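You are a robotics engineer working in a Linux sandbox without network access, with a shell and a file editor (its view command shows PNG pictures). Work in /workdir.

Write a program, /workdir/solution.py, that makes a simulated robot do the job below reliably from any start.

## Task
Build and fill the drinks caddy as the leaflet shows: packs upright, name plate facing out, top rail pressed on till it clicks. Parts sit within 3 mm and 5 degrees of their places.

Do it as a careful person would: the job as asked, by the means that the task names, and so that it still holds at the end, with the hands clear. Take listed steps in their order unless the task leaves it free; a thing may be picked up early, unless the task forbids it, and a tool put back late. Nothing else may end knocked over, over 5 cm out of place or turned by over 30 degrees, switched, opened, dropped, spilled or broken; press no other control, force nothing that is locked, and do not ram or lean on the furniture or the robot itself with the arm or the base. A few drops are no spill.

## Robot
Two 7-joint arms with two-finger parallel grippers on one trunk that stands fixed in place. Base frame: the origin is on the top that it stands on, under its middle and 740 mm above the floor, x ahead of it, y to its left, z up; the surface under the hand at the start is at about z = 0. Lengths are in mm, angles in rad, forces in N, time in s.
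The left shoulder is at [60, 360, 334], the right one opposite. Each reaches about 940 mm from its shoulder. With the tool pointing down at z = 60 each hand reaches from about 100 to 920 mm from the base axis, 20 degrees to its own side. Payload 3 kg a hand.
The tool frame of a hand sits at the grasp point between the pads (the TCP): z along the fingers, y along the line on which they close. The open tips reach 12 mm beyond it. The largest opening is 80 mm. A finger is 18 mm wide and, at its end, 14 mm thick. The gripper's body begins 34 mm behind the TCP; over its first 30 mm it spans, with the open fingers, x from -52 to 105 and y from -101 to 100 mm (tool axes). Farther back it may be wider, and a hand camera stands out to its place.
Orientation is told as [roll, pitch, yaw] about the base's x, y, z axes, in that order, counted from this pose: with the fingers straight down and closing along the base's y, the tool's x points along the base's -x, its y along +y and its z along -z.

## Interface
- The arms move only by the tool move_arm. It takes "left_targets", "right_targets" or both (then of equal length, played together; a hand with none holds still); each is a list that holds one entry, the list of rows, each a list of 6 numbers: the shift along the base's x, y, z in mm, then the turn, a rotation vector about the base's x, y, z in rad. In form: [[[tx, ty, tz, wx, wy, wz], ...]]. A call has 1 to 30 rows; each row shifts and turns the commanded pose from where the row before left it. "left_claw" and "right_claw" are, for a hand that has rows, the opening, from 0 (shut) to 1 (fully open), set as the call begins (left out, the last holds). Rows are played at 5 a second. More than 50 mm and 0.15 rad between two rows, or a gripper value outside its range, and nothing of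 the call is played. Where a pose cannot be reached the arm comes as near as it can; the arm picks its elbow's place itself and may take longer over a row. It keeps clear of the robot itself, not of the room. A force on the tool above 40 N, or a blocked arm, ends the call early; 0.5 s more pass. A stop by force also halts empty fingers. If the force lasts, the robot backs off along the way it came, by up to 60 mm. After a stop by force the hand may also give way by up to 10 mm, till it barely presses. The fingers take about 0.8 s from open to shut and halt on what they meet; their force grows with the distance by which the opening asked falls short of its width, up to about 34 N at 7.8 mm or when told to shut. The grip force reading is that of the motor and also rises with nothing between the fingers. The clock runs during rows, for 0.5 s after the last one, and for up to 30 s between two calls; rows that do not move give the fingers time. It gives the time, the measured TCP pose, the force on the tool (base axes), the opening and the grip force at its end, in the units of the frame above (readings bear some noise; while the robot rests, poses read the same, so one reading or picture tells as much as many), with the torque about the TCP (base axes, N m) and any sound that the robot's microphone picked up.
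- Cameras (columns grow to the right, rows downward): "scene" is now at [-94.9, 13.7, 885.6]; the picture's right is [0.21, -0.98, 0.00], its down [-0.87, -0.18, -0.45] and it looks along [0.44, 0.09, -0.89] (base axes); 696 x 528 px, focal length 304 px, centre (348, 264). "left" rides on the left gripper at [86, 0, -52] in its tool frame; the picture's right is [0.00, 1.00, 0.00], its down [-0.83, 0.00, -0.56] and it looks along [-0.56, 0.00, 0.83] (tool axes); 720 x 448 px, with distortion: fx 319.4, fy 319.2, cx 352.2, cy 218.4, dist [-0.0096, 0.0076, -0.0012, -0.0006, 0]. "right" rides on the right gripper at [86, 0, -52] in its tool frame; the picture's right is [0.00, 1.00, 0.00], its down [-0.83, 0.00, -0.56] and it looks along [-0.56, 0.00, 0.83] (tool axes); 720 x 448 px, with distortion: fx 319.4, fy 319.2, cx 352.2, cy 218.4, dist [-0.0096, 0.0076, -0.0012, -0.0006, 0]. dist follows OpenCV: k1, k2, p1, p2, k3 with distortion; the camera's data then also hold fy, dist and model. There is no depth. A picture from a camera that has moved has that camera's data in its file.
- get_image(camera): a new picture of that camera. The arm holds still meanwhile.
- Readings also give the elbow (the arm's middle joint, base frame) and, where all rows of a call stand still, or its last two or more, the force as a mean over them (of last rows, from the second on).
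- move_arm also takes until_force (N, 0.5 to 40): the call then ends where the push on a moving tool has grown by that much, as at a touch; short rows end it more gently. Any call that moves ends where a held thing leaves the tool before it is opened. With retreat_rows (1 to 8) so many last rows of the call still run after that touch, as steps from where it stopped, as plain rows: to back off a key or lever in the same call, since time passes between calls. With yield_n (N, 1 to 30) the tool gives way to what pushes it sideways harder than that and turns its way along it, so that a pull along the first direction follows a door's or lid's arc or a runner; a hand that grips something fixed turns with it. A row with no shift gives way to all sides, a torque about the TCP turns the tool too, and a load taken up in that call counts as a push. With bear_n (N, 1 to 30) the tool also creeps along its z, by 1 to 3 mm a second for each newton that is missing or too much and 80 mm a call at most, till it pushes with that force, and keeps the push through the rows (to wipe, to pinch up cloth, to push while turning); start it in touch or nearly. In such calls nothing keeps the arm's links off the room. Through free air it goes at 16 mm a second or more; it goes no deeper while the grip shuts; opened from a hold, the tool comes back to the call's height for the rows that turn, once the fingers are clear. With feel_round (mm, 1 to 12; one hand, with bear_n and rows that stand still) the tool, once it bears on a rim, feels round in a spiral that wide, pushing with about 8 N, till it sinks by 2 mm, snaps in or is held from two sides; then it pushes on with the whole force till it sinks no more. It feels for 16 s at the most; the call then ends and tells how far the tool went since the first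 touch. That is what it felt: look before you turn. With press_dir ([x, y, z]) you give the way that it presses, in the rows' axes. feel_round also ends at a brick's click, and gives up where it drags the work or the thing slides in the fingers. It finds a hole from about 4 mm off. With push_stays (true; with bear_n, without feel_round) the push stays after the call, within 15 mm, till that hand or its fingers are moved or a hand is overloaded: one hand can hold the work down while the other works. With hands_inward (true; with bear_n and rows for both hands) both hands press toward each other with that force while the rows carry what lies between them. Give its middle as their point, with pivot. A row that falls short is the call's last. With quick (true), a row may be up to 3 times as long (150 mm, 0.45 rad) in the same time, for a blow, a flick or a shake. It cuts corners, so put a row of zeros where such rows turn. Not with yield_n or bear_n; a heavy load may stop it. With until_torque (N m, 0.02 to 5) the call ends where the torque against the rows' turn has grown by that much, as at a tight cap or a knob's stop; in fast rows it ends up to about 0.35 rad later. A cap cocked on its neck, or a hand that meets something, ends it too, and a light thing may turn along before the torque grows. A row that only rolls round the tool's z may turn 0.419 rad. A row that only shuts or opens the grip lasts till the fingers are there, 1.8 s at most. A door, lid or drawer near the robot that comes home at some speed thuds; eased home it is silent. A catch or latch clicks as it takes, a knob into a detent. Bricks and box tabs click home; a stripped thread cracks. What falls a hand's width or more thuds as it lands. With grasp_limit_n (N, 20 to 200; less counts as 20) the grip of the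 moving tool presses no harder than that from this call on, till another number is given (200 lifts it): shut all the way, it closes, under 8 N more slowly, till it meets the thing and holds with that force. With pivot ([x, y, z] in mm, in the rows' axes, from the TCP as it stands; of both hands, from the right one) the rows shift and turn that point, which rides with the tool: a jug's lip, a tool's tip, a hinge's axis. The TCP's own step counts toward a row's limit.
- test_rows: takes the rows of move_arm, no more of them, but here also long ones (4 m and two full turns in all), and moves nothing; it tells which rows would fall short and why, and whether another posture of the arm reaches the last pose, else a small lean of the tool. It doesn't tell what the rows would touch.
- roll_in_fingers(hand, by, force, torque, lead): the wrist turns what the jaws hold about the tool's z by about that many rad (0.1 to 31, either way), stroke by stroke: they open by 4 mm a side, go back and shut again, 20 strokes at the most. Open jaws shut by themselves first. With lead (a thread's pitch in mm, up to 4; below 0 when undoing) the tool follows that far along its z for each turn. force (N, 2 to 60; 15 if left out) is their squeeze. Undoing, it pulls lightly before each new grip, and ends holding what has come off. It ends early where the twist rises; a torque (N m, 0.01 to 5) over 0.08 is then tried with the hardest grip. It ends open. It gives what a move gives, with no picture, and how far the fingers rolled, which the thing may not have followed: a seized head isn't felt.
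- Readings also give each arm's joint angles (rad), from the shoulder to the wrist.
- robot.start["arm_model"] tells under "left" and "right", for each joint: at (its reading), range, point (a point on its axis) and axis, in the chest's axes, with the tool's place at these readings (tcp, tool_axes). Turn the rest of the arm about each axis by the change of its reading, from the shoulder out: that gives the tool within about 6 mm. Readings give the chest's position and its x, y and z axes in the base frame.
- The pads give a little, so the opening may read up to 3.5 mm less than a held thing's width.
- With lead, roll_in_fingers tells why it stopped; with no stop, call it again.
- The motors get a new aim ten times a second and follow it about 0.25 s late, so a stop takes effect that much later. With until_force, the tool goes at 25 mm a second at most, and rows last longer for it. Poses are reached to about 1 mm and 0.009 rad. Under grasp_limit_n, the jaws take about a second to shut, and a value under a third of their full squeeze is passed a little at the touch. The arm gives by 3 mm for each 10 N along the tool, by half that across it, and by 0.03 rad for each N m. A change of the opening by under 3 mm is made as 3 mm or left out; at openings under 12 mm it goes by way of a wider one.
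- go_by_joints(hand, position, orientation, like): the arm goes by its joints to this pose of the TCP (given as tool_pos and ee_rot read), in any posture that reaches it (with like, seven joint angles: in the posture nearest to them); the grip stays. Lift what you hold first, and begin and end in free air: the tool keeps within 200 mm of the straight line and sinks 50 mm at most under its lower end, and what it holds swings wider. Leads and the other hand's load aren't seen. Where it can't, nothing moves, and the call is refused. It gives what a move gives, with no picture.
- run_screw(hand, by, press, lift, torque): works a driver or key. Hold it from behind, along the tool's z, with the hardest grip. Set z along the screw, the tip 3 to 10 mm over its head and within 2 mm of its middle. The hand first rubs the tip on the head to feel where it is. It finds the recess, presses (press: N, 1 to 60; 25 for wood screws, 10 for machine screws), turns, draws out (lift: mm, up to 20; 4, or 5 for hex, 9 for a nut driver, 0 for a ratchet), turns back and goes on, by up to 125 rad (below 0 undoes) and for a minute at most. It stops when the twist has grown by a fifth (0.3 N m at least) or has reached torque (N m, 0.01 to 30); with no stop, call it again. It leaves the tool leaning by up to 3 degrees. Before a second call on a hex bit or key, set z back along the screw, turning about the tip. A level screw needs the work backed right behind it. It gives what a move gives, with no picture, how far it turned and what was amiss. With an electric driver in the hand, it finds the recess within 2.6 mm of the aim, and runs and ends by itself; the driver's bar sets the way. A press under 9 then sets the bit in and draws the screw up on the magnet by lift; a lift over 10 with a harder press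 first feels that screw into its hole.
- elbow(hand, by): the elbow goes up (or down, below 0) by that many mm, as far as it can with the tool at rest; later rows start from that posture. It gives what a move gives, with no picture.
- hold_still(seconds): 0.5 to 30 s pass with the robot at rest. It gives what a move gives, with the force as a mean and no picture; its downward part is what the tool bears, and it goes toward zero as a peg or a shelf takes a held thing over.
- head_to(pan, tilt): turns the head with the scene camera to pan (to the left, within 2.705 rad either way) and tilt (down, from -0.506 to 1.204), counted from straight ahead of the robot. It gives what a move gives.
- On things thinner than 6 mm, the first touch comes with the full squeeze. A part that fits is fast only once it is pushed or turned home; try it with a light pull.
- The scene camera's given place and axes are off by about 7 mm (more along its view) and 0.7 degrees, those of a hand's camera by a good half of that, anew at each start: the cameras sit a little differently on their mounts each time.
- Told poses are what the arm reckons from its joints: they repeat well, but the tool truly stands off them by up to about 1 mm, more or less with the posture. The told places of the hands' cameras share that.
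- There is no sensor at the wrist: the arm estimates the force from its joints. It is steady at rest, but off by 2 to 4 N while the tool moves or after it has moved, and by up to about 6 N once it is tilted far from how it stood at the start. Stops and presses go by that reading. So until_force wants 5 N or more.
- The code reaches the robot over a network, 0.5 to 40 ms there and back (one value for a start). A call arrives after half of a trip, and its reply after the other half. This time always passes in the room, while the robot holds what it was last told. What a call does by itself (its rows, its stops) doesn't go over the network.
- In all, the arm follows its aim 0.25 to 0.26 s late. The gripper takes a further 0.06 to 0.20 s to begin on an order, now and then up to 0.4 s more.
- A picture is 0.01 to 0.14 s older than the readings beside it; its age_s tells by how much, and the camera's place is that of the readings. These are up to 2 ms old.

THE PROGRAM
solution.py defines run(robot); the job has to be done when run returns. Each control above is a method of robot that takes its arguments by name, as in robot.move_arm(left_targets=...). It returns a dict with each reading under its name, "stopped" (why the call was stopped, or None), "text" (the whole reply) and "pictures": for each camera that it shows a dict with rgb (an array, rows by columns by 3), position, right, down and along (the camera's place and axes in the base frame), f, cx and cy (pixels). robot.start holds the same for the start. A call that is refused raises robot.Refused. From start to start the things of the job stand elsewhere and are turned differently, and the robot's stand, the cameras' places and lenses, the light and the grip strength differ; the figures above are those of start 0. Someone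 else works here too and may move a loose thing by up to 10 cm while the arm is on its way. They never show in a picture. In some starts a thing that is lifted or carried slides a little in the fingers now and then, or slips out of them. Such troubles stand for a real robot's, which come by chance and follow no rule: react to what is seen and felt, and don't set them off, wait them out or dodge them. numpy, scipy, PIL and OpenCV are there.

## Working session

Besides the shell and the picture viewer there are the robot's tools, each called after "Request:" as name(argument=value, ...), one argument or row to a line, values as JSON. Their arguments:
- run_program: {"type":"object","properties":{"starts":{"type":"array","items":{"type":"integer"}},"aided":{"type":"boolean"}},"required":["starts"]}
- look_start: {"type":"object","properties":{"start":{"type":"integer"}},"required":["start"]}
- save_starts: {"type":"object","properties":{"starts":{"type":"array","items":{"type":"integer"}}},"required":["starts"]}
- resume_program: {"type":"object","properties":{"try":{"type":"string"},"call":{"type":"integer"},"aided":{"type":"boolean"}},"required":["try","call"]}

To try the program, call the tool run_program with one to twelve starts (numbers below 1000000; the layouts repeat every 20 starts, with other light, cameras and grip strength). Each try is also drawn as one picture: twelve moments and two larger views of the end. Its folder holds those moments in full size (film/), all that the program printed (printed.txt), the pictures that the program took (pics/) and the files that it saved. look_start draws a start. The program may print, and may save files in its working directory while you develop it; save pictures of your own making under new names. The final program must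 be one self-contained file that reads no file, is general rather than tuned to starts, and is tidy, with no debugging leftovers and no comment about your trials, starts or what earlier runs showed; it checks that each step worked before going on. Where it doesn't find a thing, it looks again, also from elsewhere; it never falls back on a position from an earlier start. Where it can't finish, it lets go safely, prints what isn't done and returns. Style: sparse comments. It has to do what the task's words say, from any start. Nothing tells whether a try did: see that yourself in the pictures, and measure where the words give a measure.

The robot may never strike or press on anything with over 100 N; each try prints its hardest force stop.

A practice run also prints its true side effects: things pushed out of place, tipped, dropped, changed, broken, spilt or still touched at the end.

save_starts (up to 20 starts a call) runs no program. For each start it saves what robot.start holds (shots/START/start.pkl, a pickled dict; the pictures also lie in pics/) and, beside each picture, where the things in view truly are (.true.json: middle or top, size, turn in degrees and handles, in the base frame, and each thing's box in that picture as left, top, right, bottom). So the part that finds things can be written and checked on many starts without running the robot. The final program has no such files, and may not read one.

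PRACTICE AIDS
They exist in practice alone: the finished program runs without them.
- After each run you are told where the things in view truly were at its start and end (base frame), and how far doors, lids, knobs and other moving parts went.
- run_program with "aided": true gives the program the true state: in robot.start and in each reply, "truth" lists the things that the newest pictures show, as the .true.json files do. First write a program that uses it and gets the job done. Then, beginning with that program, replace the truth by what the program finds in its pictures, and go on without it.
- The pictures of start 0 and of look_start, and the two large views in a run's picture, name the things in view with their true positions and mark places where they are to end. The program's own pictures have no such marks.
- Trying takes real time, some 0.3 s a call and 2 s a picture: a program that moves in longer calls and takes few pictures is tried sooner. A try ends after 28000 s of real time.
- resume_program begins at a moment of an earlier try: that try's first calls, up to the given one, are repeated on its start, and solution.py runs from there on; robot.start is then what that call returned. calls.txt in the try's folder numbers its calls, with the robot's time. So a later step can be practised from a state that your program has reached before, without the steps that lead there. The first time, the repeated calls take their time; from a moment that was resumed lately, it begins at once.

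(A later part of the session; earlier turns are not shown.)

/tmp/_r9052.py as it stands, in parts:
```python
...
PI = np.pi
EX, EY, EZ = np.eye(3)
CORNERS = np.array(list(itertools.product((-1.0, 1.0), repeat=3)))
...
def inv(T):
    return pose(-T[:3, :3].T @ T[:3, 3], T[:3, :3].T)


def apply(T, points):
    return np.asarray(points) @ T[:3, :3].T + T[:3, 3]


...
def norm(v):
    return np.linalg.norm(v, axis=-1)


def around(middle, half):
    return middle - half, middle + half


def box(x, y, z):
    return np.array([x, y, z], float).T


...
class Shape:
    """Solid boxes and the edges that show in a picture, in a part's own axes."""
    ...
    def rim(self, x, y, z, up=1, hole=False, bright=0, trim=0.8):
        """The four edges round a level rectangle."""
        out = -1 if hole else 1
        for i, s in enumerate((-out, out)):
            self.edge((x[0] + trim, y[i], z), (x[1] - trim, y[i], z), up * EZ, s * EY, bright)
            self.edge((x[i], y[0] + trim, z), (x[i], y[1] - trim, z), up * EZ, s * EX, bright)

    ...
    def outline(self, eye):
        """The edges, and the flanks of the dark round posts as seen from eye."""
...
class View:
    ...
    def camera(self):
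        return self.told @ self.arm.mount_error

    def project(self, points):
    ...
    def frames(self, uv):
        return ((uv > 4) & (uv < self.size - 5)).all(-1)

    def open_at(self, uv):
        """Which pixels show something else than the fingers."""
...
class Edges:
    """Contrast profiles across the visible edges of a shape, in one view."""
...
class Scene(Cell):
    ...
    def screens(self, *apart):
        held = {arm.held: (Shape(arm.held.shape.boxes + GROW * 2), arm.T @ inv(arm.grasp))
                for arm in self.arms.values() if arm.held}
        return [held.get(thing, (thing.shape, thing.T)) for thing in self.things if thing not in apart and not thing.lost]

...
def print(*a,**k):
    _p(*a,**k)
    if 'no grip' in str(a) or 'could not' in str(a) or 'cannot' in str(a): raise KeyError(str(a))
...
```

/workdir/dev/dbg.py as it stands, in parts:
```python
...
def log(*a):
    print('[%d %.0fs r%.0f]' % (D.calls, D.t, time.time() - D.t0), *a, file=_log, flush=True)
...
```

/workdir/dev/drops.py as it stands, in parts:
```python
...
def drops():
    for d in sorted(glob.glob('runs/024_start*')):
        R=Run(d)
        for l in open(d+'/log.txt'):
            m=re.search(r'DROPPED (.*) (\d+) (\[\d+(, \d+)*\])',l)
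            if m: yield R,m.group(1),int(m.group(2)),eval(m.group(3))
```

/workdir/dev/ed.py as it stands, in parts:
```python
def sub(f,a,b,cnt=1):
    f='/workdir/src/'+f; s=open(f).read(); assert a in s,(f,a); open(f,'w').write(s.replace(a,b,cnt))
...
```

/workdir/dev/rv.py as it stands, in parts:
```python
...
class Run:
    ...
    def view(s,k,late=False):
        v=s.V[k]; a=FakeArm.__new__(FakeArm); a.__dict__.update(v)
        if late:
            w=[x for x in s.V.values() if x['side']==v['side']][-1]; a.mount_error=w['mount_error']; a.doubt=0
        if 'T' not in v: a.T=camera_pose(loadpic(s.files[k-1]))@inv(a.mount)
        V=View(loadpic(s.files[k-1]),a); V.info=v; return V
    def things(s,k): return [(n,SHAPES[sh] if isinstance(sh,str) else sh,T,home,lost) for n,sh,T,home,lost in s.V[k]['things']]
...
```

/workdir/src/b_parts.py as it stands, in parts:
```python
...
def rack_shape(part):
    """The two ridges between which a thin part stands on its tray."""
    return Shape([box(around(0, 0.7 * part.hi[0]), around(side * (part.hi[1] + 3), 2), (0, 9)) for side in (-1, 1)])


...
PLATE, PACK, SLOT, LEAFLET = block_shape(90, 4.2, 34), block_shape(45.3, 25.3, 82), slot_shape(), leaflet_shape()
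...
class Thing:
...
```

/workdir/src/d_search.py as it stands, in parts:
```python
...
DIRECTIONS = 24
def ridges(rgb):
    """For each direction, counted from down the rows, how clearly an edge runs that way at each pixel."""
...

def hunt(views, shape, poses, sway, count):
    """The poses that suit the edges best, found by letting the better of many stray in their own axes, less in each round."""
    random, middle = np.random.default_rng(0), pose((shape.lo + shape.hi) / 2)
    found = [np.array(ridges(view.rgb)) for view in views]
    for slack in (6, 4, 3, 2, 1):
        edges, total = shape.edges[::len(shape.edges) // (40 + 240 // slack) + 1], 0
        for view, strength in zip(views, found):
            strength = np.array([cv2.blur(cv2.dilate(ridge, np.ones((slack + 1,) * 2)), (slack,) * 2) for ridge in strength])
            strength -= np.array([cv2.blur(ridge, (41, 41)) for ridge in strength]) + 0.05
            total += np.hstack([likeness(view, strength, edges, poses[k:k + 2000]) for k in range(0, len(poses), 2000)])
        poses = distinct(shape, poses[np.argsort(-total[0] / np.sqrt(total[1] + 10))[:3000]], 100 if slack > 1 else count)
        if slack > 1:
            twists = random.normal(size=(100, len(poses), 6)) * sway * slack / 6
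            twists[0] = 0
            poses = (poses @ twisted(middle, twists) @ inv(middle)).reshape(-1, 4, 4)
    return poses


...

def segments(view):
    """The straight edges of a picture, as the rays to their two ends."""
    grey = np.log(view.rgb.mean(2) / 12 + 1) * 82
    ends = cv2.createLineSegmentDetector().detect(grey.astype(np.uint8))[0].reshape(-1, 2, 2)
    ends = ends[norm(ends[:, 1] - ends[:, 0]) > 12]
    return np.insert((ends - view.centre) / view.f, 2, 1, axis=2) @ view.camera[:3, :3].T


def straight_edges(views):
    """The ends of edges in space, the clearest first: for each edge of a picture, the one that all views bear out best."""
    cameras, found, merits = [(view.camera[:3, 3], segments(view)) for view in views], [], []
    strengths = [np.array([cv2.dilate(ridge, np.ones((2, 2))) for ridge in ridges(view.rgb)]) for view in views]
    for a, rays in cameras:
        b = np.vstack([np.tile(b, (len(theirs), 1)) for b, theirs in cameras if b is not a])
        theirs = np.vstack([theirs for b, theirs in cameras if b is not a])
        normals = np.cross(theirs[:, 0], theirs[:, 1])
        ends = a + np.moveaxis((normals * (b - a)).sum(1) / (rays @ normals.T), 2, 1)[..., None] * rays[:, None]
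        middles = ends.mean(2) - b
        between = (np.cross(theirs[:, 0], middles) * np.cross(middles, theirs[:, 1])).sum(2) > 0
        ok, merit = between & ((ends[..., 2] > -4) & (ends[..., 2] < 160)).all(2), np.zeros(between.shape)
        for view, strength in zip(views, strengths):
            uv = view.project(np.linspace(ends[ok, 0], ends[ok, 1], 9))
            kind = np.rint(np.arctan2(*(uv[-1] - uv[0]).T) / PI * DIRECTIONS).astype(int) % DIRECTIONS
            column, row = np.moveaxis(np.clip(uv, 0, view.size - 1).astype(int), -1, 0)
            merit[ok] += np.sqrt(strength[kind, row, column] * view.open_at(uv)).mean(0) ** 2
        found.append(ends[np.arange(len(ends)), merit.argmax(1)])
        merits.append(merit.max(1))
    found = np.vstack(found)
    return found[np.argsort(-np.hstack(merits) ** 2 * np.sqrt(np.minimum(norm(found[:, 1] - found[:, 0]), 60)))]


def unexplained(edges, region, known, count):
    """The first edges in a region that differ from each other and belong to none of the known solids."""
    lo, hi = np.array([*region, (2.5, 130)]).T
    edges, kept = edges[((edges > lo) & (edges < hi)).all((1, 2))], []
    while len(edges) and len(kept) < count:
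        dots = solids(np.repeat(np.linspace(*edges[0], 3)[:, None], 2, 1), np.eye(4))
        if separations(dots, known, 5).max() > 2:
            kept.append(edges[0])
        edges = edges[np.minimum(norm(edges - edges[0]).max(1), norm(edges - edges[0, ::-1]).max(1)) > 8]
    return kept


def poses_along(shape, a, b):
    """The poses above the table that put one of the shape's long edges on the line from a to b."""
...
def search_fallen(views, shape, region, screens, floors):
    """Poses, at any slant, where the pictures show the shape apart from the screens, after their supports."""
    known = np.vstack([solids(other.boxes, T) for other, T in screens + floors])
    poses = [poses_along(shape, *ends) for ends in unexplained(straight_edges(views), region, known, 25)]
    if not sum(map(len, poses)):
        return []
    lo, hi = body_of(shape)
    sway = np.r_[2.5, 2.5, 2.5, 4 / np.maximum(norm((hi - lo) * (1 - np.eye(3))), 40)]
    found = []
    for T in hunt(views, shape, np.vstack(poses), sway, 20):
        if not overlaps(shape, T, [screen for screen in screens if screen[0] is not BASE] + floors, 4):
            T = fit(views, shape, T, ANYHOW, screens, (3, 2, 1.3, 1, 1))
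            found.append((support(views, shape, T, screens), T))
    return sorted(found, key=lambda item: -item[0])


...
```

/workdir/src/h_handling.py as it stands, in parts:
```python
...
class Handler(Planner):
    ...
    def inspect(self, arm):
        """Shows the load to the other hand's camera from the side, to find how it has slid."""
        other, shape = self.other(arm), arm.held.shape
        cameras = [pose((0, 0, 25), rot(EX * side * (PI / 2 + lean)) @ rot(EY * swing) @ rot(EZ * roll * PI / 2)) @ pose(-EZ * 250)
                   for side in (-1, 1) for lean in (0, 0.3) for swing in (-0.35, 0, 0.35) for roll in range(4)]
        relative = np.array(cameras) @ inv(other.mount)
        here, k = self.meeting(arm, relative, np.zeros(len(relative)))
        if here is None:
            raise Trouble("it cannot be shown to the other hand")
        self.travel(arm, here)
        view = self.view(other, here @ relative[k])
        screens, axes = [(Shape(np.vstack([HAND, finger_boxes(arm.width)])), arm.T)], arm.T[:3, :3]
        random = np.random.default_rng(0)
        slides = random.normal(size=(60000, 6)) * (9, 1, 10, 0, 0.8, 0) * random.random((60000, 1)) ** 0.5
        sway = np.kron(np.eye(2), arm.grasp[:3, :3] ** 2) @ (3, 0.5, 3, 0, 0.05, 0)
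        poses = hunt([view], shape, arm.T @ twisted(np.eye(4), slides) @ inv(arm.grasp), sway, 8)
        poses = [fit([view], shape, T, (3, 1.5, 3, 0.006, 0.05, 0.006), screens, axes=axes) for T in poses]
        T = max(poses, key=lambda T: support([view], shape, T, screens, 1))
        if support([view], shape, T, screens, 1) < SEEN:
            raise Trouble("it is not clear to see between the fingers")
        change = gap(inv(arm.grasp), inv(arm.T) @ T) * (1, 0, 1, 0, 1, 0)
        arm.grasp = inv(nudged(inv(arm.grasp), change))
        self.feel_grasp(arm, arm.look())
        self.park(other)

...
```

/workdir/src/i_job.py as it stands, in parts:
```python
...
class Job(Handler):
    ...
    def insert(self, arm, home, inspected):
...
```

```bash
cd /workdir; cat src/i_job.py; cat dev/dbg.py dev/md.sh dev/mk.sh dev/drop.py dev/drops.py dev/tfall.py dev/rv.py
```

```text
# ---------------------------------------------------------------- the job

# The heights at which a part that goes straight down changes between creeping and moving freely.
STRAIGHT_IN = {DIVIDER: (50, 43, 26, 19, 4, -3), PACK: (51, 43, 4, -3), RAIL: (40, 33, 18, 10)}
# Where else to try, along the camera's line of sight, in which a picture tells least.
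SIDE_STEPS = {DIVIDER: (0, 1.5, -1.5), PACK: (0, 2.5, -2.5), RAIL: (0, 1.6, -1.6)}
# The height under which a part has passed all that it can catch on.
LOOSE_AT = {PLATE: 4.5, SIDE: 4.5, MIDDLE: 4.5, DIVIDER: 19.5, PACK: 20, RAIL: 3}
GROOVE_DEPTH = BASE_TOP - GROOVE_FLOOR


def either_way(x, y, z, yaw=0.0):
    return [flat(x, y, z, yaw), flat(x, y, z, yaw + PI)]


class Job(Handler):
    def steps(self):
        """The leaflet's steps, each a list of jobs in free order: a name, a shape and the poses on the base that will do."""
        def row(flavours, y):
            return [(name, PACK, either_way(x, y, BASE_TOP)) for name, x in zip(flavours, CELL_X)]

        return [[("name plate", PLATE, [flat(0, PLATE_Y, GROOVE_FLOOR)])],
                [("long side", SIDE, either_way(0, y, GROOVE_FLOOR)) for y in (-SIDE_Y, SIDE_Y)],
                [("middle wall", MIDDLE, either_way(0, 0, GROOVE_FLOOR))],
                [("divider", DIVIDER, either_way(x, 0, BASE_TOP, PI / 2)) for x in NOTCH_X],
                row(BACK_ROW, ROW_Y), row(FRONT_ROW, -ROW_Y),
                [("top rail", RAIL, either_way(0, 0, WALL_TOP))]]

    def goals(self, homes):
        return [self.base.T @ home for home in homes]

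    def easiest(self, tasks):
        """Shares out the parts among the tasks; gives the task with the least in its way, and its part."""
        def distance(task):
            return min(norm((self.goals(task[2])[0][:3, 3] - arm.shoulder)[:2]) for arm in self.arms.values())

        tasks = sorted(tasks, key=distance)
        # Close to a shoulder the hand has to lean over the next cells, so they stay empty till then.
        if tasks[0][1] is PACK and distance(tasks[0]) < 250:
            del tasks[1:]
        things = [thing for thing in self.loose() if any(thing.name == task[0] for task in tasks)]
        cost, blocked = np.full((2, len(tasks), len(things)), 999.0)
        for (i, (name, _, homes)), (j, thing) in itertools.product(enumerate(tasks), enumerate(things)):
            if thing.name == name:
                grip, blocking = self.choose(thing, self.goals(homes))
                cost[i, j] = grip.cost if grip else 99
                blocked[i, j] = sum(1 if other.shape is PACK else 9 for other in blocking) if grip else 99
        i, j = min(zip(*linear_sum_assignment(cost ** 2 + 30 * (blocked % 9))), key=lambda pair: blocked[pair])
        return tasks[i], things[j]

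    def work(self):
        self.todo = self.steps()
        self.survey()
        while self.todo:
            task, thing = self.easiest(self.todo[0])
            self.install(thing, task[2])
            self.todo[0] = [other for other in self.todo[0] if other is not task]
            self.todo = [step for step in self.todo if step]

    def holder(self, thing):
        return next((arm for arm in self.arms.values() if arm.held is thing), None)

    def install(self, thing, homes):
        doubtful = False
        for _ in range(8):
            try:
                for arm in self.arms.values():
                    if arm.held not in (None, thing):
                        self.set_down(self.ready(arm.held, self.spots_for(EZ)))
                if not self.holder(thing):
                    self.get(thing, homes)
                elif doubtful:
                    self.inspect(self.holder(thing))
                grip = self.ready(thing, self.goals(homes), LOOSE_AT[thing.shape])
                home = min(homes, key=lambda home: norm(gap(self.base.T @ home, grip.goal)[3:]))
                return self.insert(grip.arm, home, doubtful)
            except Trouble as trouble:
                print("%s: %s" % (thing.name, trouble))
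                doubtful = bool(self.holder(thing))
        raise Trouble("the %s would not go in" % thing.name)

    def get(self, thing, homes):
        if thing.shape is PLATE:
            self.find_lost()
            self.face_plate(thing)
        if thing.shape is PACK and self.choose(thing, self.goals(homes))[0] is None:
            self.set_aside(thing)
        if not self.fetch(thing, lambda: self.goals(homes)):
            raise Trouble("no grip suits it")

    def aim(self, arm, home, inspected):
        """Hovers over the place and measures base and load in the same picture."""
        heights = AIMING_HEIGHTS[arm.held.shape]
        for height in heights:
            target = shifted(self.base.T @ home, EZ * height) @ arm.grasp
            if height == heights[0]:
                self.travel(arm, target)
            elif arm.follow(line(arm.aim, target, 5, 0.03), rest=2, until_force=10):
                self.withdraw(arm)
                raise Trouble("something is in its way")
            view = arm.look()
            clear = self.feel_grasp(arm, view)
            if height != heights[0]:
                self.spot([view], self.base, 1.2)
            elif clear < (0.4 if inspected else 0.6):
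                raise Trouble("it may have slid in the fingers")
            elif not self.spot([view], self.base):
                self.find_again(self.base)
                raise Trouble("the base has been moved")

    def align(self, arm, target, point, tolerance):
        """Brings a point of the load to where the target would put it. The joints stick, so each try comes from one side."""
        run_up = np.r_[2.5 * np.cross(EZ, arm.outward(target)) + 7 * EZ, 0, 0, 0.02]
        step = gap(arm.aim, target)
        for _ in range(5):
            arm.rows([step + run_up, STILL, -run_up * (1, 1, 0.4, 1, 1, 1), -run_up * (0, 0, 0.6, 0, 0, 0), STILL])
            turn = gap(arm.T, target)[5]
            error = apply(target, point) - apply(arm.T, point)
            if norm(error[:2]) < tolerance and abs(turn) < tolerance / 70:
                break
            step = np.r_[error - np.cross(EZ * turn, arm.T[:3, :3] @ point), 0, 0, turn]

    def creep(self, arm, poses, force):
        """Goes on from where the tool is as the poses go on from the first, slowly where they lie close."""
        way = poses[:1] + [T for a, b in zip(poses, poses[1:]) for T in line(a, b, 5 if norm(gap(a, b)[:3]) > 14 else 1.8, 0.02)]
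        return arm.rows([gap(a, b) for a, b in zip(way, way[1:])], until_force=force)

    def approach(self, arm, target, point, tolerance):
        above = shifted(target, EZ * 7)
        if arm.aim[2, 3] > above[2, 3] and arm.follow(line(arm.aim, above, 5, 0.03), until_force=10):
            self.withdraw(arm)
            raise Trouble("something is in its way")
        self.align(arm, target, apply(inv(arm.grasp), point), tolerance)

    def height(self, arm, goal, point=(0, 0, 0)):
        return apply(inv(goal) @ arm.T @ inv(arm.grasp), point)[2]

    def tip_in(self, arm, goal):
        """Sets one end of a wall into its groove, pushes it to the groove's end and lowers the rest."""
        length = 2 * arm.held.shape.hi[0]
        lead = np.sign(arm.grasp[0, 3] + 30 * arm.grasp[0, 0])
        corner = EX * lead * length / 2

        def tipped(ahead, aside, z, rise):
            return goal @ pose(corner + (lead * ahead, aside, z), rot(EY * lead * rise / length)) @ pose(-corner) @ arm.grasp

        for aside in (0, 0.8, -0.8, 1.6, -1.6):
            self.approach(arm, tipped(-3, aside, GROOVE_DEPTH + 4, 11), corner, 0.35)
            self.creep(arm, [tipped(-3, aside, z, 11) for z in (GROOVE_DEPTH + 4, 4, -4)], 7)
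            if self.height(arm, goal, corner) < GROOVE_DEPTH / 2:
                break
        else:
            return
        self.creep(arm, [tipped(ahead, 0, z, rise) for ahead, z, rise in
                         ((-3, 0, 11), (-2, 2.5, 11), (1.5, 2.5, 9), (2.2, 2.5, 6), (2.9, 2.5, 3), (3.2, 2, 0), (3.2, -4, 0))], 14)

    def lowest(self, arm, goal):
        """How far down the load can come before the hand meets something."""
        obstacles = self.obstacles()
        return next(z for z in np.r_[-3:60:0.5]
                    if z > 59 or separation(hand(shifted(goal, EZ * max(z, 0)) @ arm.grasp, arm.opening), obstacles, 1) > 0.3)

    def rock(self, arm, across):
        """Bears lightly on the notches and moves to and fro, which lines up the walls."""
        strokes = ((0, 1.5), (1.7, 0.2), (-3.4, 0.2), (4.2, 0.3), (-5, 0.3), (2.5, 0.5))
        rows = [np.r_[(across * aside - EZ * down) / 2, 0, 0, 0] for aside, down in strokes for _ in range(2)]
        arm.rows(rows + [STILL], until_force=22)

    def slide_in(self, arm, goal):
        """Lowers the load straight into its place; where it lands on a rim, tries a little to the sides."""
        shape = arm.held.shape
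        heights = np.maximum(STRAIGHT_IN[shape], self.lowest(arm, goal))
        depthwise = (goal @ arm.grasp)[:3, 0] * (1, 1, 0)
        depthwise /= norm(depthwise)

        def descend(aside, heights):
            stopped = self.creep(arm, [shifted(goal, EZ * z + aside) @ arm.grasp for z in heights], 12)
            return not stopped or self.height(arm, goal) < max(heights[-1], 0) + 2.5

        for aside in np.outer(SIDE_STEPS[shape], depthwise):
            start = shifted(goal, EZ * heights[0] + aside) @ arm.grasp
            self.approach(arm, start, np.zeros(3), 0.6 if shape is PACK else 0.4)
            if descend(aside, heights):
                return
            if shape is DIVIDER and self.height(arm, goal) < NOTCH_DEPTH + 2:
                self.rock(arm, goal[:3, 1])
                high = self.height(arm, goal)
                if descend(aside, [high, *heights[heights < high], heights[-1]]):
                    return
            high = self.height(arm, goal)
            if high < LOOSE_AT[shape] + 1:
                return
            arm.shift(EZ * (heights[0] - high), 8, rest=1)

    def insert(self, arm, home, inspected):
        thing, shape = arm.held, arm.held.shape
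        self.aim(arm, home, inspected)
        goal = self.base.T @ home
        if shape in STRAIGHT_IN:
            self.slide_in(arm, goal)
        else:
            self.tip_in(arm, goal)
        if shape is RAIL:
            self.press(arm, goal)
        high = self.height(arm, goal)
        if high > LOOSE_AT[shape] + 1:
            arm.shift(EZ * (min(AIMING_HEIGHTS[shape][0], 70) - high), 10)
            raise Trouble("it stopped %.0f mm above its place" % high)
        self.let_go(arm, LET_GO_BY if shape is PACK else 6)
        self.check(arm, thing, home)

    def press(self, arm, goal):
        """Pushes the rail home; it has to be heard to click."""
        clicks = arm.clicks
        for force in (33, 38):
            if self.height(arm, goal) < PEG_HEIGHT - 1:
                arm.shift(-EZ * (self.height(arm, goal) + 12), 1.2, until_force=force)
            if arm.clicks > clicks:
                return
        arm.shift(EZ * 40, 10)
        raise Trouble("it did not click")

    def tamp(self, arm, thing, high):
        """Pushes a part that stands high in its place down with the shut fingers."""
        top = thing.middle * (1, 1, 0) + EZ * (thing.T[2, 3] + thing.shape.hi[2] + TIP)
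        poses = [pose(top + 12 * EZ, pointing(yaw_of(thing.T) + k * PI / 4, tilt)) for k in range(8) for tilt in (0, -0.3, 0.3)]
        obstacles, sunk = self.obstacles([thing]), -EZ * (12 + high)
        for T, cost in sorted(zip(poses, effort(arm, np.array(poses), 0)), key=lambda pair: pair[1]):
            if cost < 10 and separation(hand([T, shifted(T, sunk)], 0), obstacles, 1) > -1:
                self.travel(arm, T, 0)
                arm.shift(sunk - 4 * EZ, 2, until_force=12)
                return self.withdraw(arm)

    def sits(self, views, thing, home):
        """Tells whether the pictures show the thing in its place; if not, notes where they show it."""
        shape, screens, goal = thing.shape, self.screens(thing), self.base.T @ home
        seated = fit(views, shape, goal, (1.5, 1.5, 1, 0.02, 0.01, 0.02), screens, (3, 2, 1.3, 1))
        other = fit(views, shape, snap(views, shape, shifted(goal, 6 * EZ), (3, 3, 12, 0, 0, 0), screens), ANYHOW, screens)
        score, doubt = (support(views, shape, T, screens, 2) for T in (seated, other))
        error = gap(goal, other)
        near = norm(error[:2]) < 3.5 and abs(error[2]) < 2.2 and norm(error[3:]) < 0.07
        if score > max(SEEN - 0.1, doubt - 0.15) or (near and doubt > SEEN - 0.1):
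            thing.T = goal
            return True
        thing.T, thing.lost = other, doubt < SEEN
        return False

    def check(self, arm, thing, home):
        """Looks whether a part sits in its place, a second time from aside before believing that it does not."""
        thing.T = self.base.T @ home
        for attempt in range(3):
            views = [arm.look()] if thing.shape is PACK and not attempt else self.glance(arm, thing)
            self.spot(views, self.base, 3)
            thing.lost = False
            if self.sits(views, thing, home):
                thing.home = home
                return
            error = gap(self.base.T @ home, thing.T)
            if attempt == 1 and not thing.lost and norm(error[:2]) < 4 and 2 < error[2] < LOOSE_AT[thing.shape] + 2:
                self.tamp(arm, thing, error[2])
                thing.T = self.base.T @ home
        raise Trouble("it does not sit in its place")

    def finish(self):
        for arm in self.arms.values():
            try:
                if arm.side not in self.parked:
                    self.park(arm)
            except Trouble as trouble:
                print(trouble)


def run(robot):
    job = Job(robot)
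    try:
        job.work()
    except Trouble as trouble:
        print("Not finished:", trouble)
    job.finish()


# ======== debugging wrapper
import json, time, pickle, base64, zlib, traceback, io
np.set_printoptions(precision=2, suppress=True, linewidth=200)
class D:
    calls = 0; t = 0; pics = 0; truth = {}; t0 = time.time(); n = 0; depth = 0; stop_after = None; state = None; overlays = True; troubles = 0; max_troubles = 10
_log = open('log.txt', 'w')
def log(*a):
    print('[%d %.0fs r%.0f]' % (D.calls, D.t, time.time() - D.t0), *a, file=_log, flush=True)
def P(T): return np.r_[T[:3, 3], np.degrees(Rotation.from_matrix(T[:3, :3]).as_euler('xyz'))].round(1) if T is not None else None
def G(A, B):
    g = gap(A, B); return np.r_[g[:3], np.degrees(g[3:])].round(2)
_print = print
def print(*a, **k):
    if 'file' not in k:
        log('PRINT', *a); D.troubles += 1
        if D.troubles > D.max_troubles: D.max_troubles = 1e9; raise RuntimeError('too many troubles')
    _print(*a, **k)
class Spy:
    def __init__(s, r): s._r = r; s.start = r.start; s.Refused = r.Refused
    def __getattr__(s, name):
        f = getattr(s._r, name)
        def g(*a, **k):
            rep = f(*a, **k); D.calls += 1; D.t = rep.get('time_s', D.t)
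            if name == 'get_image':
                D.pics += 1; tr = rep.get('truth')
                if tr: D.truth = tr if isinstance(tr, list) else tr['things']
            else:
                h = 'left' if 'left_targets' in k or k.get('hand') == 'left' else 'right'
                rows = k.get(h + '_targets', [[]])[0]
                extra = [l for l in rep['text'].split('\n') if not l.startswith(('left_', 'right_', 'time_s', 'chest', 'head pan', 'truth', 'stopped in', 'left joints', 'right joints'))]
                log('   ', name, h[0], len(rows), {a: (round(b, 2) if isinstance(b, float) else b) for a, b in k.items() if 'targets' not in a and a not in ('position', 'like', 'orientation')}, 'p', rep[h + '_tool_pos'], 'F', rep[h + '_force'], 'w', rep[h + '_width'], 'gf', rep[h + '_finger_force'], 'STOP %s' % rep['stopped'].replace('the force on the tool changed by as much as was asked', 'touch').split('; the commanded')[0][8:] if rep['stopped'] else '', ' | '.join(extra)[:300])
            return rep
        return g
def _draw(v, items, screens=()):
    sc = 1.5; im = (255 * (v.rgb / 255) ** 0.8).astype(np.uint8); im = cv2.resize(im, None, fx=sc, fy=sc, interpolation=cv2.INTER_CUBIC)
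    for shape, T in items:
        E = Edges(v, shape, T, 4, screens)
        if not E.count: continue
        off, r = E.match(1.5); ed = shape.outline(apply(inv(T), v.camera[:3, 3]))
        for k, o, rr in zip(E.index, off, r):
            uv = (v.project(apply(T, ed[k, :6].reshape(2, 3))) + .5) * sc - .5
            col = (0, 255, 0) if abs(o) < 0.7 and rr > .3 else (255, 255, 0) if abs(o) < 1.5 and rr > .3 else (255, 0, 0)
            m = uv.mean(0); uv = m + (uv - m) * 0.5
            cv2.line(im, tuple((uv[0] * 16).astype(int)), tuple((uv[1] * 16).astype(int)), col, 1, cv2.LINE_AA, 4)
    return np.ascontiguousarray(im[::-1, ::-1])
def overlay(tag, v, items, screens=()):
    if D.overlays: cv2.imwrite('o%03d_%s.jpg' % (getattr(v, 'pic', 0), tag.replace(' ', '')), _draw(v, items, screens)[..., ::-1], [1, 85])
def nearest(thing, T=None):
    T = thing.T if T is None else T
    if not D.truth: return ''
    c = apply(T, (thing.shape.lo + thing.shape.hi) / 2); t = min(D.truth, key=lambda t: norm(c - t['centre']))
    return 'truth %s %s d=%s yaw %s tilt %s' % (t['name'], t['centre'], (c - t['centre']).round(1), t.get('yaw'), t.get('tilt'))
SHAPES = {k: v for k, v in list(globals().items()) if isinstance(v, Shape)}
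class Pk(pickle.Pickler):
    def persistent_id(s, o):
        if isinstance(o, Spy): return 'robot'
        if isinstance(o, Shape):
            for k, v in SHAPES.items():
                if v is o: return k
        if isinstance(o, View): return 'view'
    def reducer_override(s, o):
        if isinstance(o, type) and globals().get(o.__name__) is o and o.__name__ in ('Job', 'Arm', 'Thing', 'Shape', 'Grip'): return eval, (o.__name__,)
        return NotImplemented
class Unpk(pickle.Unpickler):
    def persistent_load(s, k): return s.robot if k == 'robot' else None if k == 'view' else SHAPES[k]
    def find_class(s, m, n): return (lambda name: globals()[name]) if n == 'eval' else super().find_class(m, n)
def dump(o, name):
    b = io.BytesIO(); Pk(b).dump(o); open(name, 'wb').write(b.getvalue())
def wrapm(cls, name):
    def deco(f):
        if hasattr(cls, name):
            orig = getattr(cls, name); setattr(cls, name, lambda s, *a, **k: f(orig, s, *a, **k))
    return deco
@wrapm(Arm, 'rows')
def _(o, s, *a, **k):
    r = o(s, *a, **k); log('      lag', G(s.aim, s.T), 'q', s.q); return r
_views = {}
@wrapm(Arm, 'look')
def _(o, s):
    v = o(s); v.pic = D.pics; D.last = v
    _views[v.pic] = dict(side=s.side, T=s.T, mount=s.mount, mount_error=s.mount_error, width=s.width, doubt=s.doubt, held=s.held and s.held.name, grasp=s.grasp, call=D.calls, truth=D.truth,
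        things=[(t.name, [k for k, x in SHAPES.items() if x is t.shape][0], t.T, t.home, t.lost) for t in D.job.things])
    return v
@wrapm(Job, 'spot')
def _(o, s, views, thing, *a, **k):
    before = thing.T; r = o(s, views, thing, *a, **k)
    log('spot', thing.name, 'pic', views[0].pic, r, 'sup %.2f' % support(views, s.looks_of(thing), thing.T, s.screens(thing)), P(thing.T), 'moved', G(before, thing.T), nearest(thing))
    overlay('spot_' + thing.name, views[0], [(s.looks_of(thing), thing.T)], s.screens(thing))
    return r
@wrapm(Job, 'feel_grasp')
def _(o, s, arm, view, *a, **k):
    before = arm.grasp; r = o(s, arm, view, *a, **k); T = view.tool @ inv(arm.grasp)
    log('grasp', arm.held.name, 'pic', view.pic, 'sup %.2f' % r, 'change in tool', G(inv(before), inv(arm.grasp)), 'at', P(T), nearest(arm.held, T))
    overlay('grasp_' + arm.held.name, view, [(arm.held.shape, T)])
    return r
@wrapm(Job, 'take')
def _(o, s, thing, grip, *a, **k):
    log('TAKE', thing.name, grip.arm.side, P(thing.T), 'grasp', P(grip.grasp), 'w', grip.width, 'cost %.1f' % grip.cost, 'goal', P(grip.goal)); r = o(s, thing, grip, *a, **k); log('taken', r); return r
@wrapm(Job, 'let_go')
def _(o, s, arm, *a, **k):
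    if arm.held: log('let go', arm.held.name, 'on base', P(inv(s.base.T) @ arm.T @ inv(arm.grasp)))
    return o(s, arm, *a, **k)
@wrapm(Job, 'align')
def _(o, s, arm, target, *a, **k):
    log('align from', G(arm.T, target)); r = o(s, arm, target, *a, **k); log('align to', G(arm.T, target)); return r
@wrapm(Job, 'creep')
def _(o, s, arm, *a, **k):
    r = o(s, arm, *a, **k); log('crept to', P(inv(s.base.T) @ arm.T @ inv(arm.grasp))); return r
@wrapm(Job, 'check')
def _(o, s, arm, thing, home):
    try: o(s, arm, thing, home)
    finally: log('CHECKED', thing.name, thing.home is not None, nearest(thing))
@wrapm(Job, 'hand_over')
def _(o, s, giver, *a, **k):
    log('HANDOVER from', giver.side, giver.held.name, P(giver.grasp)); return o(s, giver, *a, **k)
@wrapm(Job, 'close_on')
def _(o, s, thing, grip, away):
    log('close on', thing.name, grip.arm.side, P(thing.T), 'grasp', P(grip.grasp), nearest(thing))
    if away is not EZ: overlay('pass_' + thing.name, D.last, [(thing.shape, thing.T)])
    r = o(s, thing, grip, away); log('closed', r, P(grip.arm.grasp)); return r
@wrapm(Job, 'inspect')
def _(o, s, arm):
    log('INSPECT', arm.held.name, P(arm.grasp)); r = o(s, arm); log('inspected', P(arm.grasp)); return r
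@wrapm(Job, 'unfold')
def _(o, s, arm): log('UNFOLD', arm.q); o(s, arm); log('unfolded', arm.q)
@wrapm(Job, 'straighten')
def _(o, s, a):
    q = a.q; o(s, a)
    if abs(q[2]) > 0.4: log('STRAIGHTEN', a.side, q, '->', a.q, 'lag', G(a.aim, a.T))
@wrapm(Job, 'tamp')
def _(o, s, arm, thing, high): log('TAMP', thing.name, high); o(s, arm, thing, high)
@wrapm(Job, 'sits')
def _(o, s, views, thing, home):
    r = o(s, views, thing, home); log('sits', thing.name, r, 'pic', views[0].pic, 'lost', thing.lost, G(s.base.T @ home, thing.T)); overlay('sits_' + thing.name, views[0], [(thing.shape, thing.T)], s.screens(thing)); return r
@wrapm(Job, 'rock')
def _(o, s, arm, *a):
    r = o(s, arm, *a); log('ROCKED to', P(inv(s.base.T) @ arm.T @ inv(arm.grasp))); return r
@wrapm(Job, 'set_down')
def _(o, s, grip):
    log('SET DOWN', grip.arm.held.name, P(grip.goal)); return o(s, grip)
@wrapm(Job, 'find_again')
def _(o, s, thing):
    log('FIND AGAIN', thing.name, P(thing.T)); o(s, thing); log('found again', P(thing.T), nearest(thing)); overlay('again_' + thing.name, D.last, [(thing.shape, thing.T)], s.screens(thing))
@wrapm(Job, 'go')
def _(o, s, arm, target, *a, **k):
    try: return o(s, arm, target, *a, **k)
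    except Trouble: log('go failed', arm.side, P(target), 'at', P(arm.T), 'q', arm.q, 'planned', arm.postures([target])[0][0]); raise
@wrapm(Job, 'survey')
def _(o, s):
    o(s)
    for t in s.things: log('found', t.name, P(t.T))
    for a in s.arms.values(): log('mount', a.side, G(np.eye(4), a.mount_error))
@wrapm(Job, 'easiest')
def _(o, s, *a):
    D.n += 1; dump(s, 'state_%04d.pkl' % D.calls); dump(_views, 'views.pkl')
    if D.stop_after is not None and D.n > D.stop_after: raise Trouble('debug stop')
    r = o(s, *a); log('=== INSTALL', r[1].name); return r
@wrapm(Job, '__init__')
def _(o, s, robot):
    D.job = s
    if D.state:
        u = Unpk(io.BytesIO(zlib.decompress(base64.b64decode(D.state)))); u.robot = robot; old = u.load(); s.__dict__.update(old.__dict__)
        s.survey = lambda: None; todo = s.todo; s.steps = lambda: todo
        type(s).survey = lambda s: None; type(s).steps = lambda s: todo; del s.survey, s.steps
    else: o(s, robot)
_run = run
def run(robot):
    try: _run(Spy(robot))
    except Exception:
        log(traceback.format_exc()); _print(traceback.format_exc()[-600:])
    dump(_views, 'views.pkl'); log('END')
#!/bin/bash
# md.sh [stop_after|None] [state.pkl] [extra.py]
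cd /workdir
echo "D.stop_after = ${1:-None}" > /tmp/opt.py
if [ -n "$2" ] && [ "$2" != "-" ]; then python3 -c "
import base64,zlib,sys
print('D.state = %r' % base64.b64encode(zlib.compress(open('$2','rb').read())).decode())" >> /tmp/opt.py; fi
dev/mk.sh dev/dbg.py /tmp/opt.py $3
#!/bin/bash
cd /workdir; cat src/[a-y]_*.py "$@" > solution.py; python3 -m py_compile solution.py

# ---- test: drop parts and photograph them
def drop(s, thing, rng):
    for arm in sorted(s.arms.values(), key=lambda a: -a.shoulder[1] * (thing.middle[1] - 200)):
        grips = s.least_blocked(thing, s.picks(thing, arm, s.loose()), True, s.loose())
        if grips and s.take(thing, grips[0][0]): break
    else: return log('NO GRIP', thing.name)
    T = arm.T @ inv(arm.grasp)
    side = rng.uniform(2, 8) * rng.choice([-1, 1])
    tw = np.r_[T[:3, 1] * side + T[:3, 0] * rng.normal() * 4 + EZ * rng.uniform(-15, 0), T[:3, 0] * rng.normal() * 0.1 + EZ * rng.normal() * 0.04]
    arm.follow(line(arm.aim, nudged(arm.aim, tw)), rest=1)
    arm.held = None; thing.T = arm.T @ inv(arm.grasp); thing.lost = True
    arm.rows([STILL], 45 + thing.shape.hi[1] * 2)
    arm.shift(EZ * 50)
    s.fallen.append(thing)
    views = s.look_round(arm, thing.middle * (1, 1, 0) + 15 * EZ, 5, 270)
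    log('DROPPED', thing.name, s.things.index(thing), [v.pic for v in views], tw.round(2))
    s.outlines.append(Thing('x', Shape([box((thing.shape.lo[0] - 10, thing.shape.hi[0] + 10), (-50, 50), (0, 30))]), flat(*thing.middle[:2], 10, yaw_of(thing.T))))
def _work(s):
    s.survey(); s.fallen = []
    rng = np.random.default_rng(int(abs(s.base.T[0, 3]) * 100))
    dv = sorted(s.loose(DIVIDER), key=lambda t: t.T[1, 3])
    pick = lambda l: l[rng.integers(len(l))]
    right = [pick(dv[2:]), pick(dv[:2] + s.loose(PLATE) * 2)]
    packs = [p for p in s.loose(PACK) if p.T[2, 2] > .9]
    for thing in right + [pick(packs), pick(s.loose(SIDE)), pick(s.loose(RAIL) * 2 + s.loose(MIDDLE))]:
        try: drop(s, thing, rng)
        except Trouble as t: log('trouble', t)
Job.work = _work
import re
def drops():
    for d in sorted(glob.glob('runs/024_start*')):
        R=Run(d)
        for l in open(d+'/log.txt'):
            m=re.search(r'DROPPED (.*) (\d+) (\[\d+(, \d+)*\])',l)
            if m: yield R,m.group(1),int(m.group(2)),eval(m.group(3))
import time,sys
A=list(drops()); sel=eval(os.environ.get('SEL','range(len(A))')); done={}
for n,(R,nm,i,ks) in enumerate(A):
    if n not in sel: continue
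    th0=R.things(min(k for k in R.V if len(R.V[k]['things'])>=19)); th=R.things(ks[0]); V=[R.view(k) for k in ks]
    racks=[(RACKS[sh],T) for _,sh,T,_,_ in th0 if sh in RACKS]
    class S: pass
    s=S(); s.loose=lambda shape:[Thing(a,sh,T) for a,sh,T,_,_ in th0 if sh is shape]
    floors=[(t.shape,t.T) for t in Scene.trays(s)]
    scr=[(sh,T) for _,sh,T,_,lost in th if not lost]+racks+[x for (d,j),x in done.items() if d==R.d]
    shape,T0=th[i][1],th[i][2]; at=Thing('',shape,T0).middle; reach=70+np.max(shape.hi-shape.lo)/2
    t=time.time(); f=search_fallen(V,shape,[around(at[0],reach),around(at[1],reach)],scr,floors)
    if not f: print(n,nm,'NONE'); continue
    T=f[0][1]; done[R.d,i]=(shape,T); c=Thing('',shape,T).middle; tr=min(R.V[ks[-1]]['truth'],key=lambda t:norm(c-t['centre']))
    alt=max([sc for sc,U in f if norm(Thing('',shape,U).middle-c)>3 or abs(U[:3,2]@T[:3,2])<.99 or (shape not in (PACK,PLATE) and U[:3,2]@T[:3,2]<0)],default=0)
    print(n,nm,'%.0fs'%(time.time()-t),'sup %.2f alt %.2f'%(f[0][0],alt),P(T)[2:].tolist(),'d',(c-tr['centre']).round(1).tolist(),tr.get('tilt'),flush=True)
    pickle.dump(T,open('/tmp/fall_%d.pkl'%n,'wb'))
import io
SHAPES={k:v for k,v in list(globals().items()) if isinstance(v,Shape)}
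class Unpk(pickle.Unpickler):
    def persistent_load(s,k): return None if k in('robot','view') else SHAPES[k]
    def find_class(s,m,n): return (lambda name: globals()[name]) if n=='eval' else super().find_class(m,n)
class Run:
    def __init__(s,d):
        s.d=d; s.V=Unpk(open(d+'/views.pkl','rb')).load(); s.files=[f for f in sorted(glob.glob(d+'/pics/*_[lr]*.png'),key=lambda f:int(os.path.basename(f).split('_')[0])) if '/000_' not in f]
    def view(s,k,late=False):
        v=s.V[k]; a=FakeArm.__new__(FakeArm); a.__dict__.update(v)
        if late:
            w=[x for x in s.V.values() if x['side']==v['side']][-1]; a.mount_error=w['mount_error']; a.doubt=0
        if 'T' not in v: a.T=camera_pose(loadpic(s.files[k-1]))@inv(a.mount)
        V=View(loadpic(s.files[k-1]),a); V.info=v; return V
    def things(s,k): return [(n,SHAPES[sh] if isinstance(sh,str) else sh,T,home,lost) for n,sh,T,home,lost in s.V[k]['things']]
    def truth(s,k,name): return [t for t in s.V[k]['truth'] if name in t['name']]
def P(T): return np.r_[T[:3, 3], np.degrees(Rotation.from_matrix(T[:3, :3]).as_euler('xyz'))].round(1)
```

```bash
cd /workdir; cp -r src dev/bak/src_0240; cat dev/r.sh dev/ed.py; cat > /tmp/e.py <<'EOF'
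from ed import *
between('d_search.py','def segments(view):','def unexplained(','''def unclaimed(view, screens):
    """Which pixels show neither the fingers nor an edge or the print of one of the screens."""
    free = view.open_at(np.moveaxis(np.indices(view.size), 0, -1)).T.copy()
    for shape, T in screens:
        if shape in (PACK, LEAFLET, PLATE):
            corners = view.project(apply(T, np.where(CORNERS > 0, shape.hi, shape.lo)))
            cv2.fillConvexPoly(free, cv2.convexHull(corners[corners[:, 0] != -1e3].astype(np.int32).reshape(-1, 2)), 0)
        edges = shape.outline(apply(inv(T), view.camera[:3, 3]))[Edges(view, shape, T, 0, screens).index, :6]
        cv2.polylines(free, view.project(apply(T, edges.reshape(-1, 2, 3))).round().astype(np.int32), False, 0, 3)
    return free


def along_lines(view, strength, ends):
    """The mean strength along lines in a picture, given by their ends."""
    kind = np.rint(np.arctan2(*(ends[:, 1] - ends[:, 0]).T) / PI * DIRECTIONS).astype(int) % DIRECTIONS
    uv = np.linspace(ends[:, 0], ends[:, 1], 9)
    column, row = np.moveaxis(np.clip(uv, 0, view.size - 1).astype(int), -1, 0)
    return np.sqrt(strength[kind, row, column] * view.frames(uv)).mean(0) ** 2


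def segments(view, strength):
    """The straight edges of a picture, as the rays to their two ends."""
    grey = np.log(view.rgb.mean(2) / 12 + 1) * 82
    ends = cv2.createLineSegmentDetector().detect(grey.astype(np.uint8))[0].reshape(-1, 2, 2)
    ends = ends[(norm(ends[:, 1] - ends[:, 0]) > 12) & (along_lines(view, strength, ends) > 0.1)]
    return np.insert((ends - view.centre) / view.f, 2, 1, axis=2) @ view.camera[:3, :3].T


def straight_edges(views, strengths):
    """The ends of edges in space, the clearest first: for each edge of a picture, the one that all views bear out best."""
    strengths = [np.array([cv2.dilate(ridge, np.ones((2, 2))) for ridge in strength]) for strength in strengths]
    cameras, found, merits = [(view.camera[:3, 3], segments(view, s)) for view, s in zip(views, strengths)], [], []
    for a, rays in cameras:
        b = np.vstack([np.tile(b, (len(theirs), 1)) for b, theirs in cameras if b is not a])
        theirs = np.vstack([theirs for b, theirs in cameras if b is not a])
        normals = np.cross(theirs[:, 0], theirs[:, 1])
        ends = a + np.moveaxis((normals * (b - a)).sum(1) / (rays @ normals.T), 2, 1)[..., None] * rays[:, None]
        middles = ends.mean(2) - b
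        between = (np.cross(theirs[:, 0], middles) * np.cross(middles, theirs[:, 1])).sum(2) > 0
        ok, merit = between & ((ends[..., 2] > -4) & (ends[..., 2] < 160)).all(2), np.zeros(between.shape)
        merit[ok] = sum(along_lines(view, strength, view.project(ends[ok])) for view, strength in zip(views, strengths))
        found.append(ends[np.arange(len(ends)), merit.argmax(1)])
        merits.append(merit.max(1))
    found = np.vstack(found)
    return found[np.argsort(-np.hstack(merits) ** 2 * np.sqrt(np.minimum(norm(found[:, 1] - found[:, 0]), 60)))]


''')
sub('d_search.py','''    poses = [poses_along(shape, *ends) for ends in unexplained(straight_edges(views), region, known, 25)]''','''    strengths = [np.array(ridges(view.rgb)) * unclaimed(view, screens) for view in views]
    poses = [poses_along(shape, *ends) for ends in unexplained(straight_edges(views, strengths), region, known, 25)]''')
sub('d_search.py','hunt(views, shape, np.vstack(poses), sway, 20)','hunt(views, strengths, shape, np.vstack(poses), sway, 20)')
sub('d_search.py','def hunt(views, shape,','def hunt(views, strengths, shape,')
sub('d_search.py','''    found = [np.array(ridges(view.rgb)) for view in views]
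''','')
sub('d_search.py','zip(views, found):','zip(views, strengths):')
sub('h_handling.py','hunt([view], shape,','hunt([view], [ridges(view.rgb)], shape,')
sub('b_parts.py','''    return Shape([box(around(0, 0.7 * part.hi[0]), around(side * (part.hi[1] + 3), 2), (0, 9)) for side in (-1, 1)])
''','''    x, ys = around(0, 0.7 * part.hi[0]), [around(side * (part.hi[1] + 3), 2) for side in (-1, 1)]
    shape = Shape([box(x, y, (0, 9)) for y in ys])
    for y in ys:
        shape.rim(x, y, 9)
        shape.rim(x, y, 0, up=-1)
    return shape
''')
EOF
PYTHONPATH=dev python3 /tmp/e.py; (SEL="range(0,33,2)" dev/r.sh dev/rv.py dev/drops.py dev/tfall.py > /tmp/fa.txt 2>&1 &) ; sleep 1; SEL="range(1,33,2)" dev/r.sh dev/rv.py dev/drops.py dev/tfall.py > /tmp/fb.txt 2>&1; sleep 30; cat /tmp/fa.txt /tmp/fb.txt | sort -n
```

```text
#!/bin/bash
cd /workdir; cat src/[a-y]_*.py dev/dv.py "$@" > /tmp/_r$$.py; python3 /tmp/_r$$.py; rm /tmp/_r$$.py
def sub(f,a,b,cnt=1):
    f='/workdir/src/'+f; s=open(f).read(); assert a in s,(f,a); open(f,'w').write(s.replace(a,b,cnt))
def between(f,a,b,new):
    f='/workdir/src/'+f; s=open(f).read(); i=s.index(a); j=s.index(b,i+1) if b else len(s); open(f,'w').write(s[:i]+new+s[j:])

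                                              ~~~~~~~~~^^^^^^^^^^^^^^^
                     ~~~~~~~~~~~~~^^^^^^^^^^^^^^^^^^^^^^^^^^^^^^^^^^^^^^^^^^^^^^^^^^^^^^^^^^^^^^
    cv2.fillConvexPoly(free, cv2.convexHull(corners[corners[:, 0] != -1e3].astype(np.int32).reshape(-1, 2)), 0)
    strengths = [np.array(ridges(view.rgb)) * unclaimed(view, screens) for view in views]
    t=time.time(); f=search_fallen(V,shape,[around(at[0],reach),around(at[1],reach)],scr,floors)
    ~~~~~~~~~~~~~~~~~~^^^^^^^^^^^^^^^^^^^^^^^^^^^^^^^^^^^^^^^^^^^^^^^^^^^^^^^^^^^^^^^^^^^^^^^^^^^^^^^^^^^^^^^^^
  File "/tmp/_r10082.py", line 2148, in <module>
  File "/tmp/_r10082.py", line 778, in unclaimed
  File "/tmp/_r10082.py", line 846, in search_fallen
0 divider 12s sup 0.84 alt 0.59 [18.5, -112.1, 0.0, 90.0] d [0.1, -0.5, -0.2] 110
Traceback (most recent call last):
cv2.error: OpenCV(4.12.0) /io/opencv/modules/imgproc/src/drawing.cpp:2404: error: (-215:Assertion failed) points.checkVector(2, CV_32S) >= 0 in function 'fillConvexPoly'
1 malt 13s sup 0.92 alt 0.00 [9.7, -0.1, -0.1, -89.5] d [42.1, -72.7, 9.7] 0
2 long side 24s sup 0.82 alt 0.00 [11.7, -77.6, 0.1, 90.7] d [-0.1, -1.1, -0.5] 79
3 middle wall 26s sup 0.79 alt 0.00 [16.3, -88.2, 0.1, -89.8] d [-0.1, -0.5, -0.6] 90
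4 divider 13s sup 0.80 alt 0.00 [23.7, -92.8, -0.0, 89.8] d [-0.2, 0.0, 0.6] 90
5 lemon 11s sup 0.83 alt 0.70 [92.5, 179.4, -0.1, 89.1] d [-0.1, -0.0, 0.5] 0
6 long side 16s sup 0.87 alt 0.00 [10.3, -8.7, 0.1, 92.7] d [0.3, 0.4, 0.0] 9
7 middle wall 25s sup 0.85 alt 0.00 [10.4, -0.3, 0.1, -87.8] d [-0.3, 0.3, 0.4] 0
8 divider 11s sup 0.79 alt 0.00 [23.5, 92.7, 0.0, -91.4] d [-0.8, 0.3, 0.4] 90
9 divider 10s sup 0.80 alt 0.00 [22.1, 91.8, 0.7, -91.5] d [-1.2, 0.6, -0.7] 90
10 berry 8s sup 0.85 alt 0.65 [9.9, 0.4, 0.0, 87.0] d [-0.8, 0.5, -0.1] 0
11 long side 22s sup 0.81 alt 0.63 [18.5, 0.4, -0.1, 93.5] d [-0.0, -0.5, -0.5] 0
12 middle wall 25s sup 0.80 alt 0.65 [9.6, 0.4, -0.1, 95.8] d [-0.2, -0.5, -0.4] 0
13 malt 11s sup 0.90 alt 0.67 [0.5, -0.2, -0.0, 50.8] d [50.0, 90.7, -9.5] 0
14 long side 19s sup 0.84 alt 0.00 [23.2, 91.0, -0.0, -85.9] d [-0.2, 0.4, 0.7] 90
15 top rail NONE
16 divider 12s sup 0.81 alt 0.00 [24.5, -104.1, -0.1, -90.3] d [0.0, 0.4, -0.1] 105
17 orange 10s sup 0.91 alt 0.56 [0.0, 0.1, -0.1, 171.7] d [-0.4, 0.0, 0.0] 0
18 long side 16s sup 0.89 alt 0.00 [22.8, 99.4, -0.4, 91.1] d [0.6, 0.1, -0.6] 101
19 middle wall 19s sup 0.85 alt 0.00 [17.9, 90.0, -0.1, 89.8] d [0.6, -0.4, -0.1] 90
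20 divider 11s sup 0.48 alt 0.42 [20.2, 69.2, 1.8, -91.4] d [-22.3, -0.9, 6.3] 90
21 lemon 10s sup 0.90 alt 0.00 [91.8, 179.9, -0.2, -90.4] d [-0.7, 0.1, -0.2] 0
22 long side 22s sup 0.81 alt 0.00 [18.7, 0.8, 0.0, 92.2] d [-0.8, -0.2, -0.3] 0
23 top rail NONE
24 divider 12s sup 0.85 alt 0.70 [19.8, 0.4, -0.1, -87.8] d [0.1, -0.1, 0.8] 0
25 divider NONE
26 chai 9s sup 0.88 alt 0.00 [92.5, 179.7, -0.0, 55.6] d [-53.4, 7.3, 0.5] 0
```

```bash
cd /workdir; cat > /tmp/e.py <<'EOF'
from ed import *
sub('d_search.py','''        if shape in (PACK, LEAFLET, PLATE):
            corners = view.project(apply(T, np.where(CORNERS > 0, shape.hi, shape.lo)))
            cv2.fillConvexPoly(free, cv2.convexHull(corners[corners[:, 0] != -1e3].astype(np.int32).reshape(-1, 2)), 0)
''','''        if shape in (PACK, LEAFLET, PLATE):
            points = view.project(apply(T, np.random.default_rng(0).uniform(shape.lo, shape.hi, (2000, 3))))
            if view.frames(points).any():
                cv2.fillConvexPoly(free, cv2.convexHull(points[view.frames(points)].astype(np.int32)), 0)
''')
EOF
PYTHONPATH=dev python3 /tmp/e.py; sleep 45; cat /tmp/fa.txt | tail -4; cat > /tmp/t.py <<'EOF'
A=list(drops()); out=[]
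for n in (15,23,20,25):
    R,nm,i,ks=A[n]; V=[R.view(k) for k in ks]; th=R.things(ks[0]); at=Thing('',th[i][1],th[i][2]).middle*(1,1,0)+15*EZ
    scr=[(sh,T) for _,sh,T,_,lost in th if not lost]
    row=[]
    for v in V[:4]:
        u=v.project(at).astype(int); im=(255*(v.rgb/255)**.8*(0.6+0.4*unclaimed(v,scr)[...,None])).astype(np.uint8)
        im=np.pad(im,((200,200),(200,200),(0,0))); row.append(im[u[1]+200-140:u[1]+200+140,u[0]+200-180:u[0]+200+180][::-1,::-1])
    out.append(np.hstack(row)); print(n,nm,R.d,ks,len(V))
cv2.imwrite('v/m.png',np.vstack(out)[...,::-1])
EOF
dev/r.sh dev/rv.py dev/drops.py /tmp/t.py
```

```text
26 chai 9s sup 0.88 alt 0.00 [92.5, 179.7, -0.0, 55.6] d [-53.4, 7.3, 0.5] 0
28 middle wall 22s sup 0.80 alt 0.00 [14.9, -51.6, 0.1, -84.5] d [0.1, 0.3, 0.1] 52
30 cocoa 9s sup 0.79 alt 0.62 [92.0, 179.7, -0.2, -90.1] d [0.1, 0.9, -0.0] 0
32 middle wall 24s sup 0.82 alt 0.67 [10.0, 0.2, -0.1, 83.1] d [0.4, -0.3, -0.0] 0
15 top rail runs/024_start65 [47, 48, 49, 50, 51] 5
23 top rail runs/024_start68 [41, 42, 43, 44, 45] 5
20 divider runs/024_start68 [23, 24, 25, 26, 27] 5
25 divider runs/024_start69 [29, 30, 31, 32, 33] 5
```

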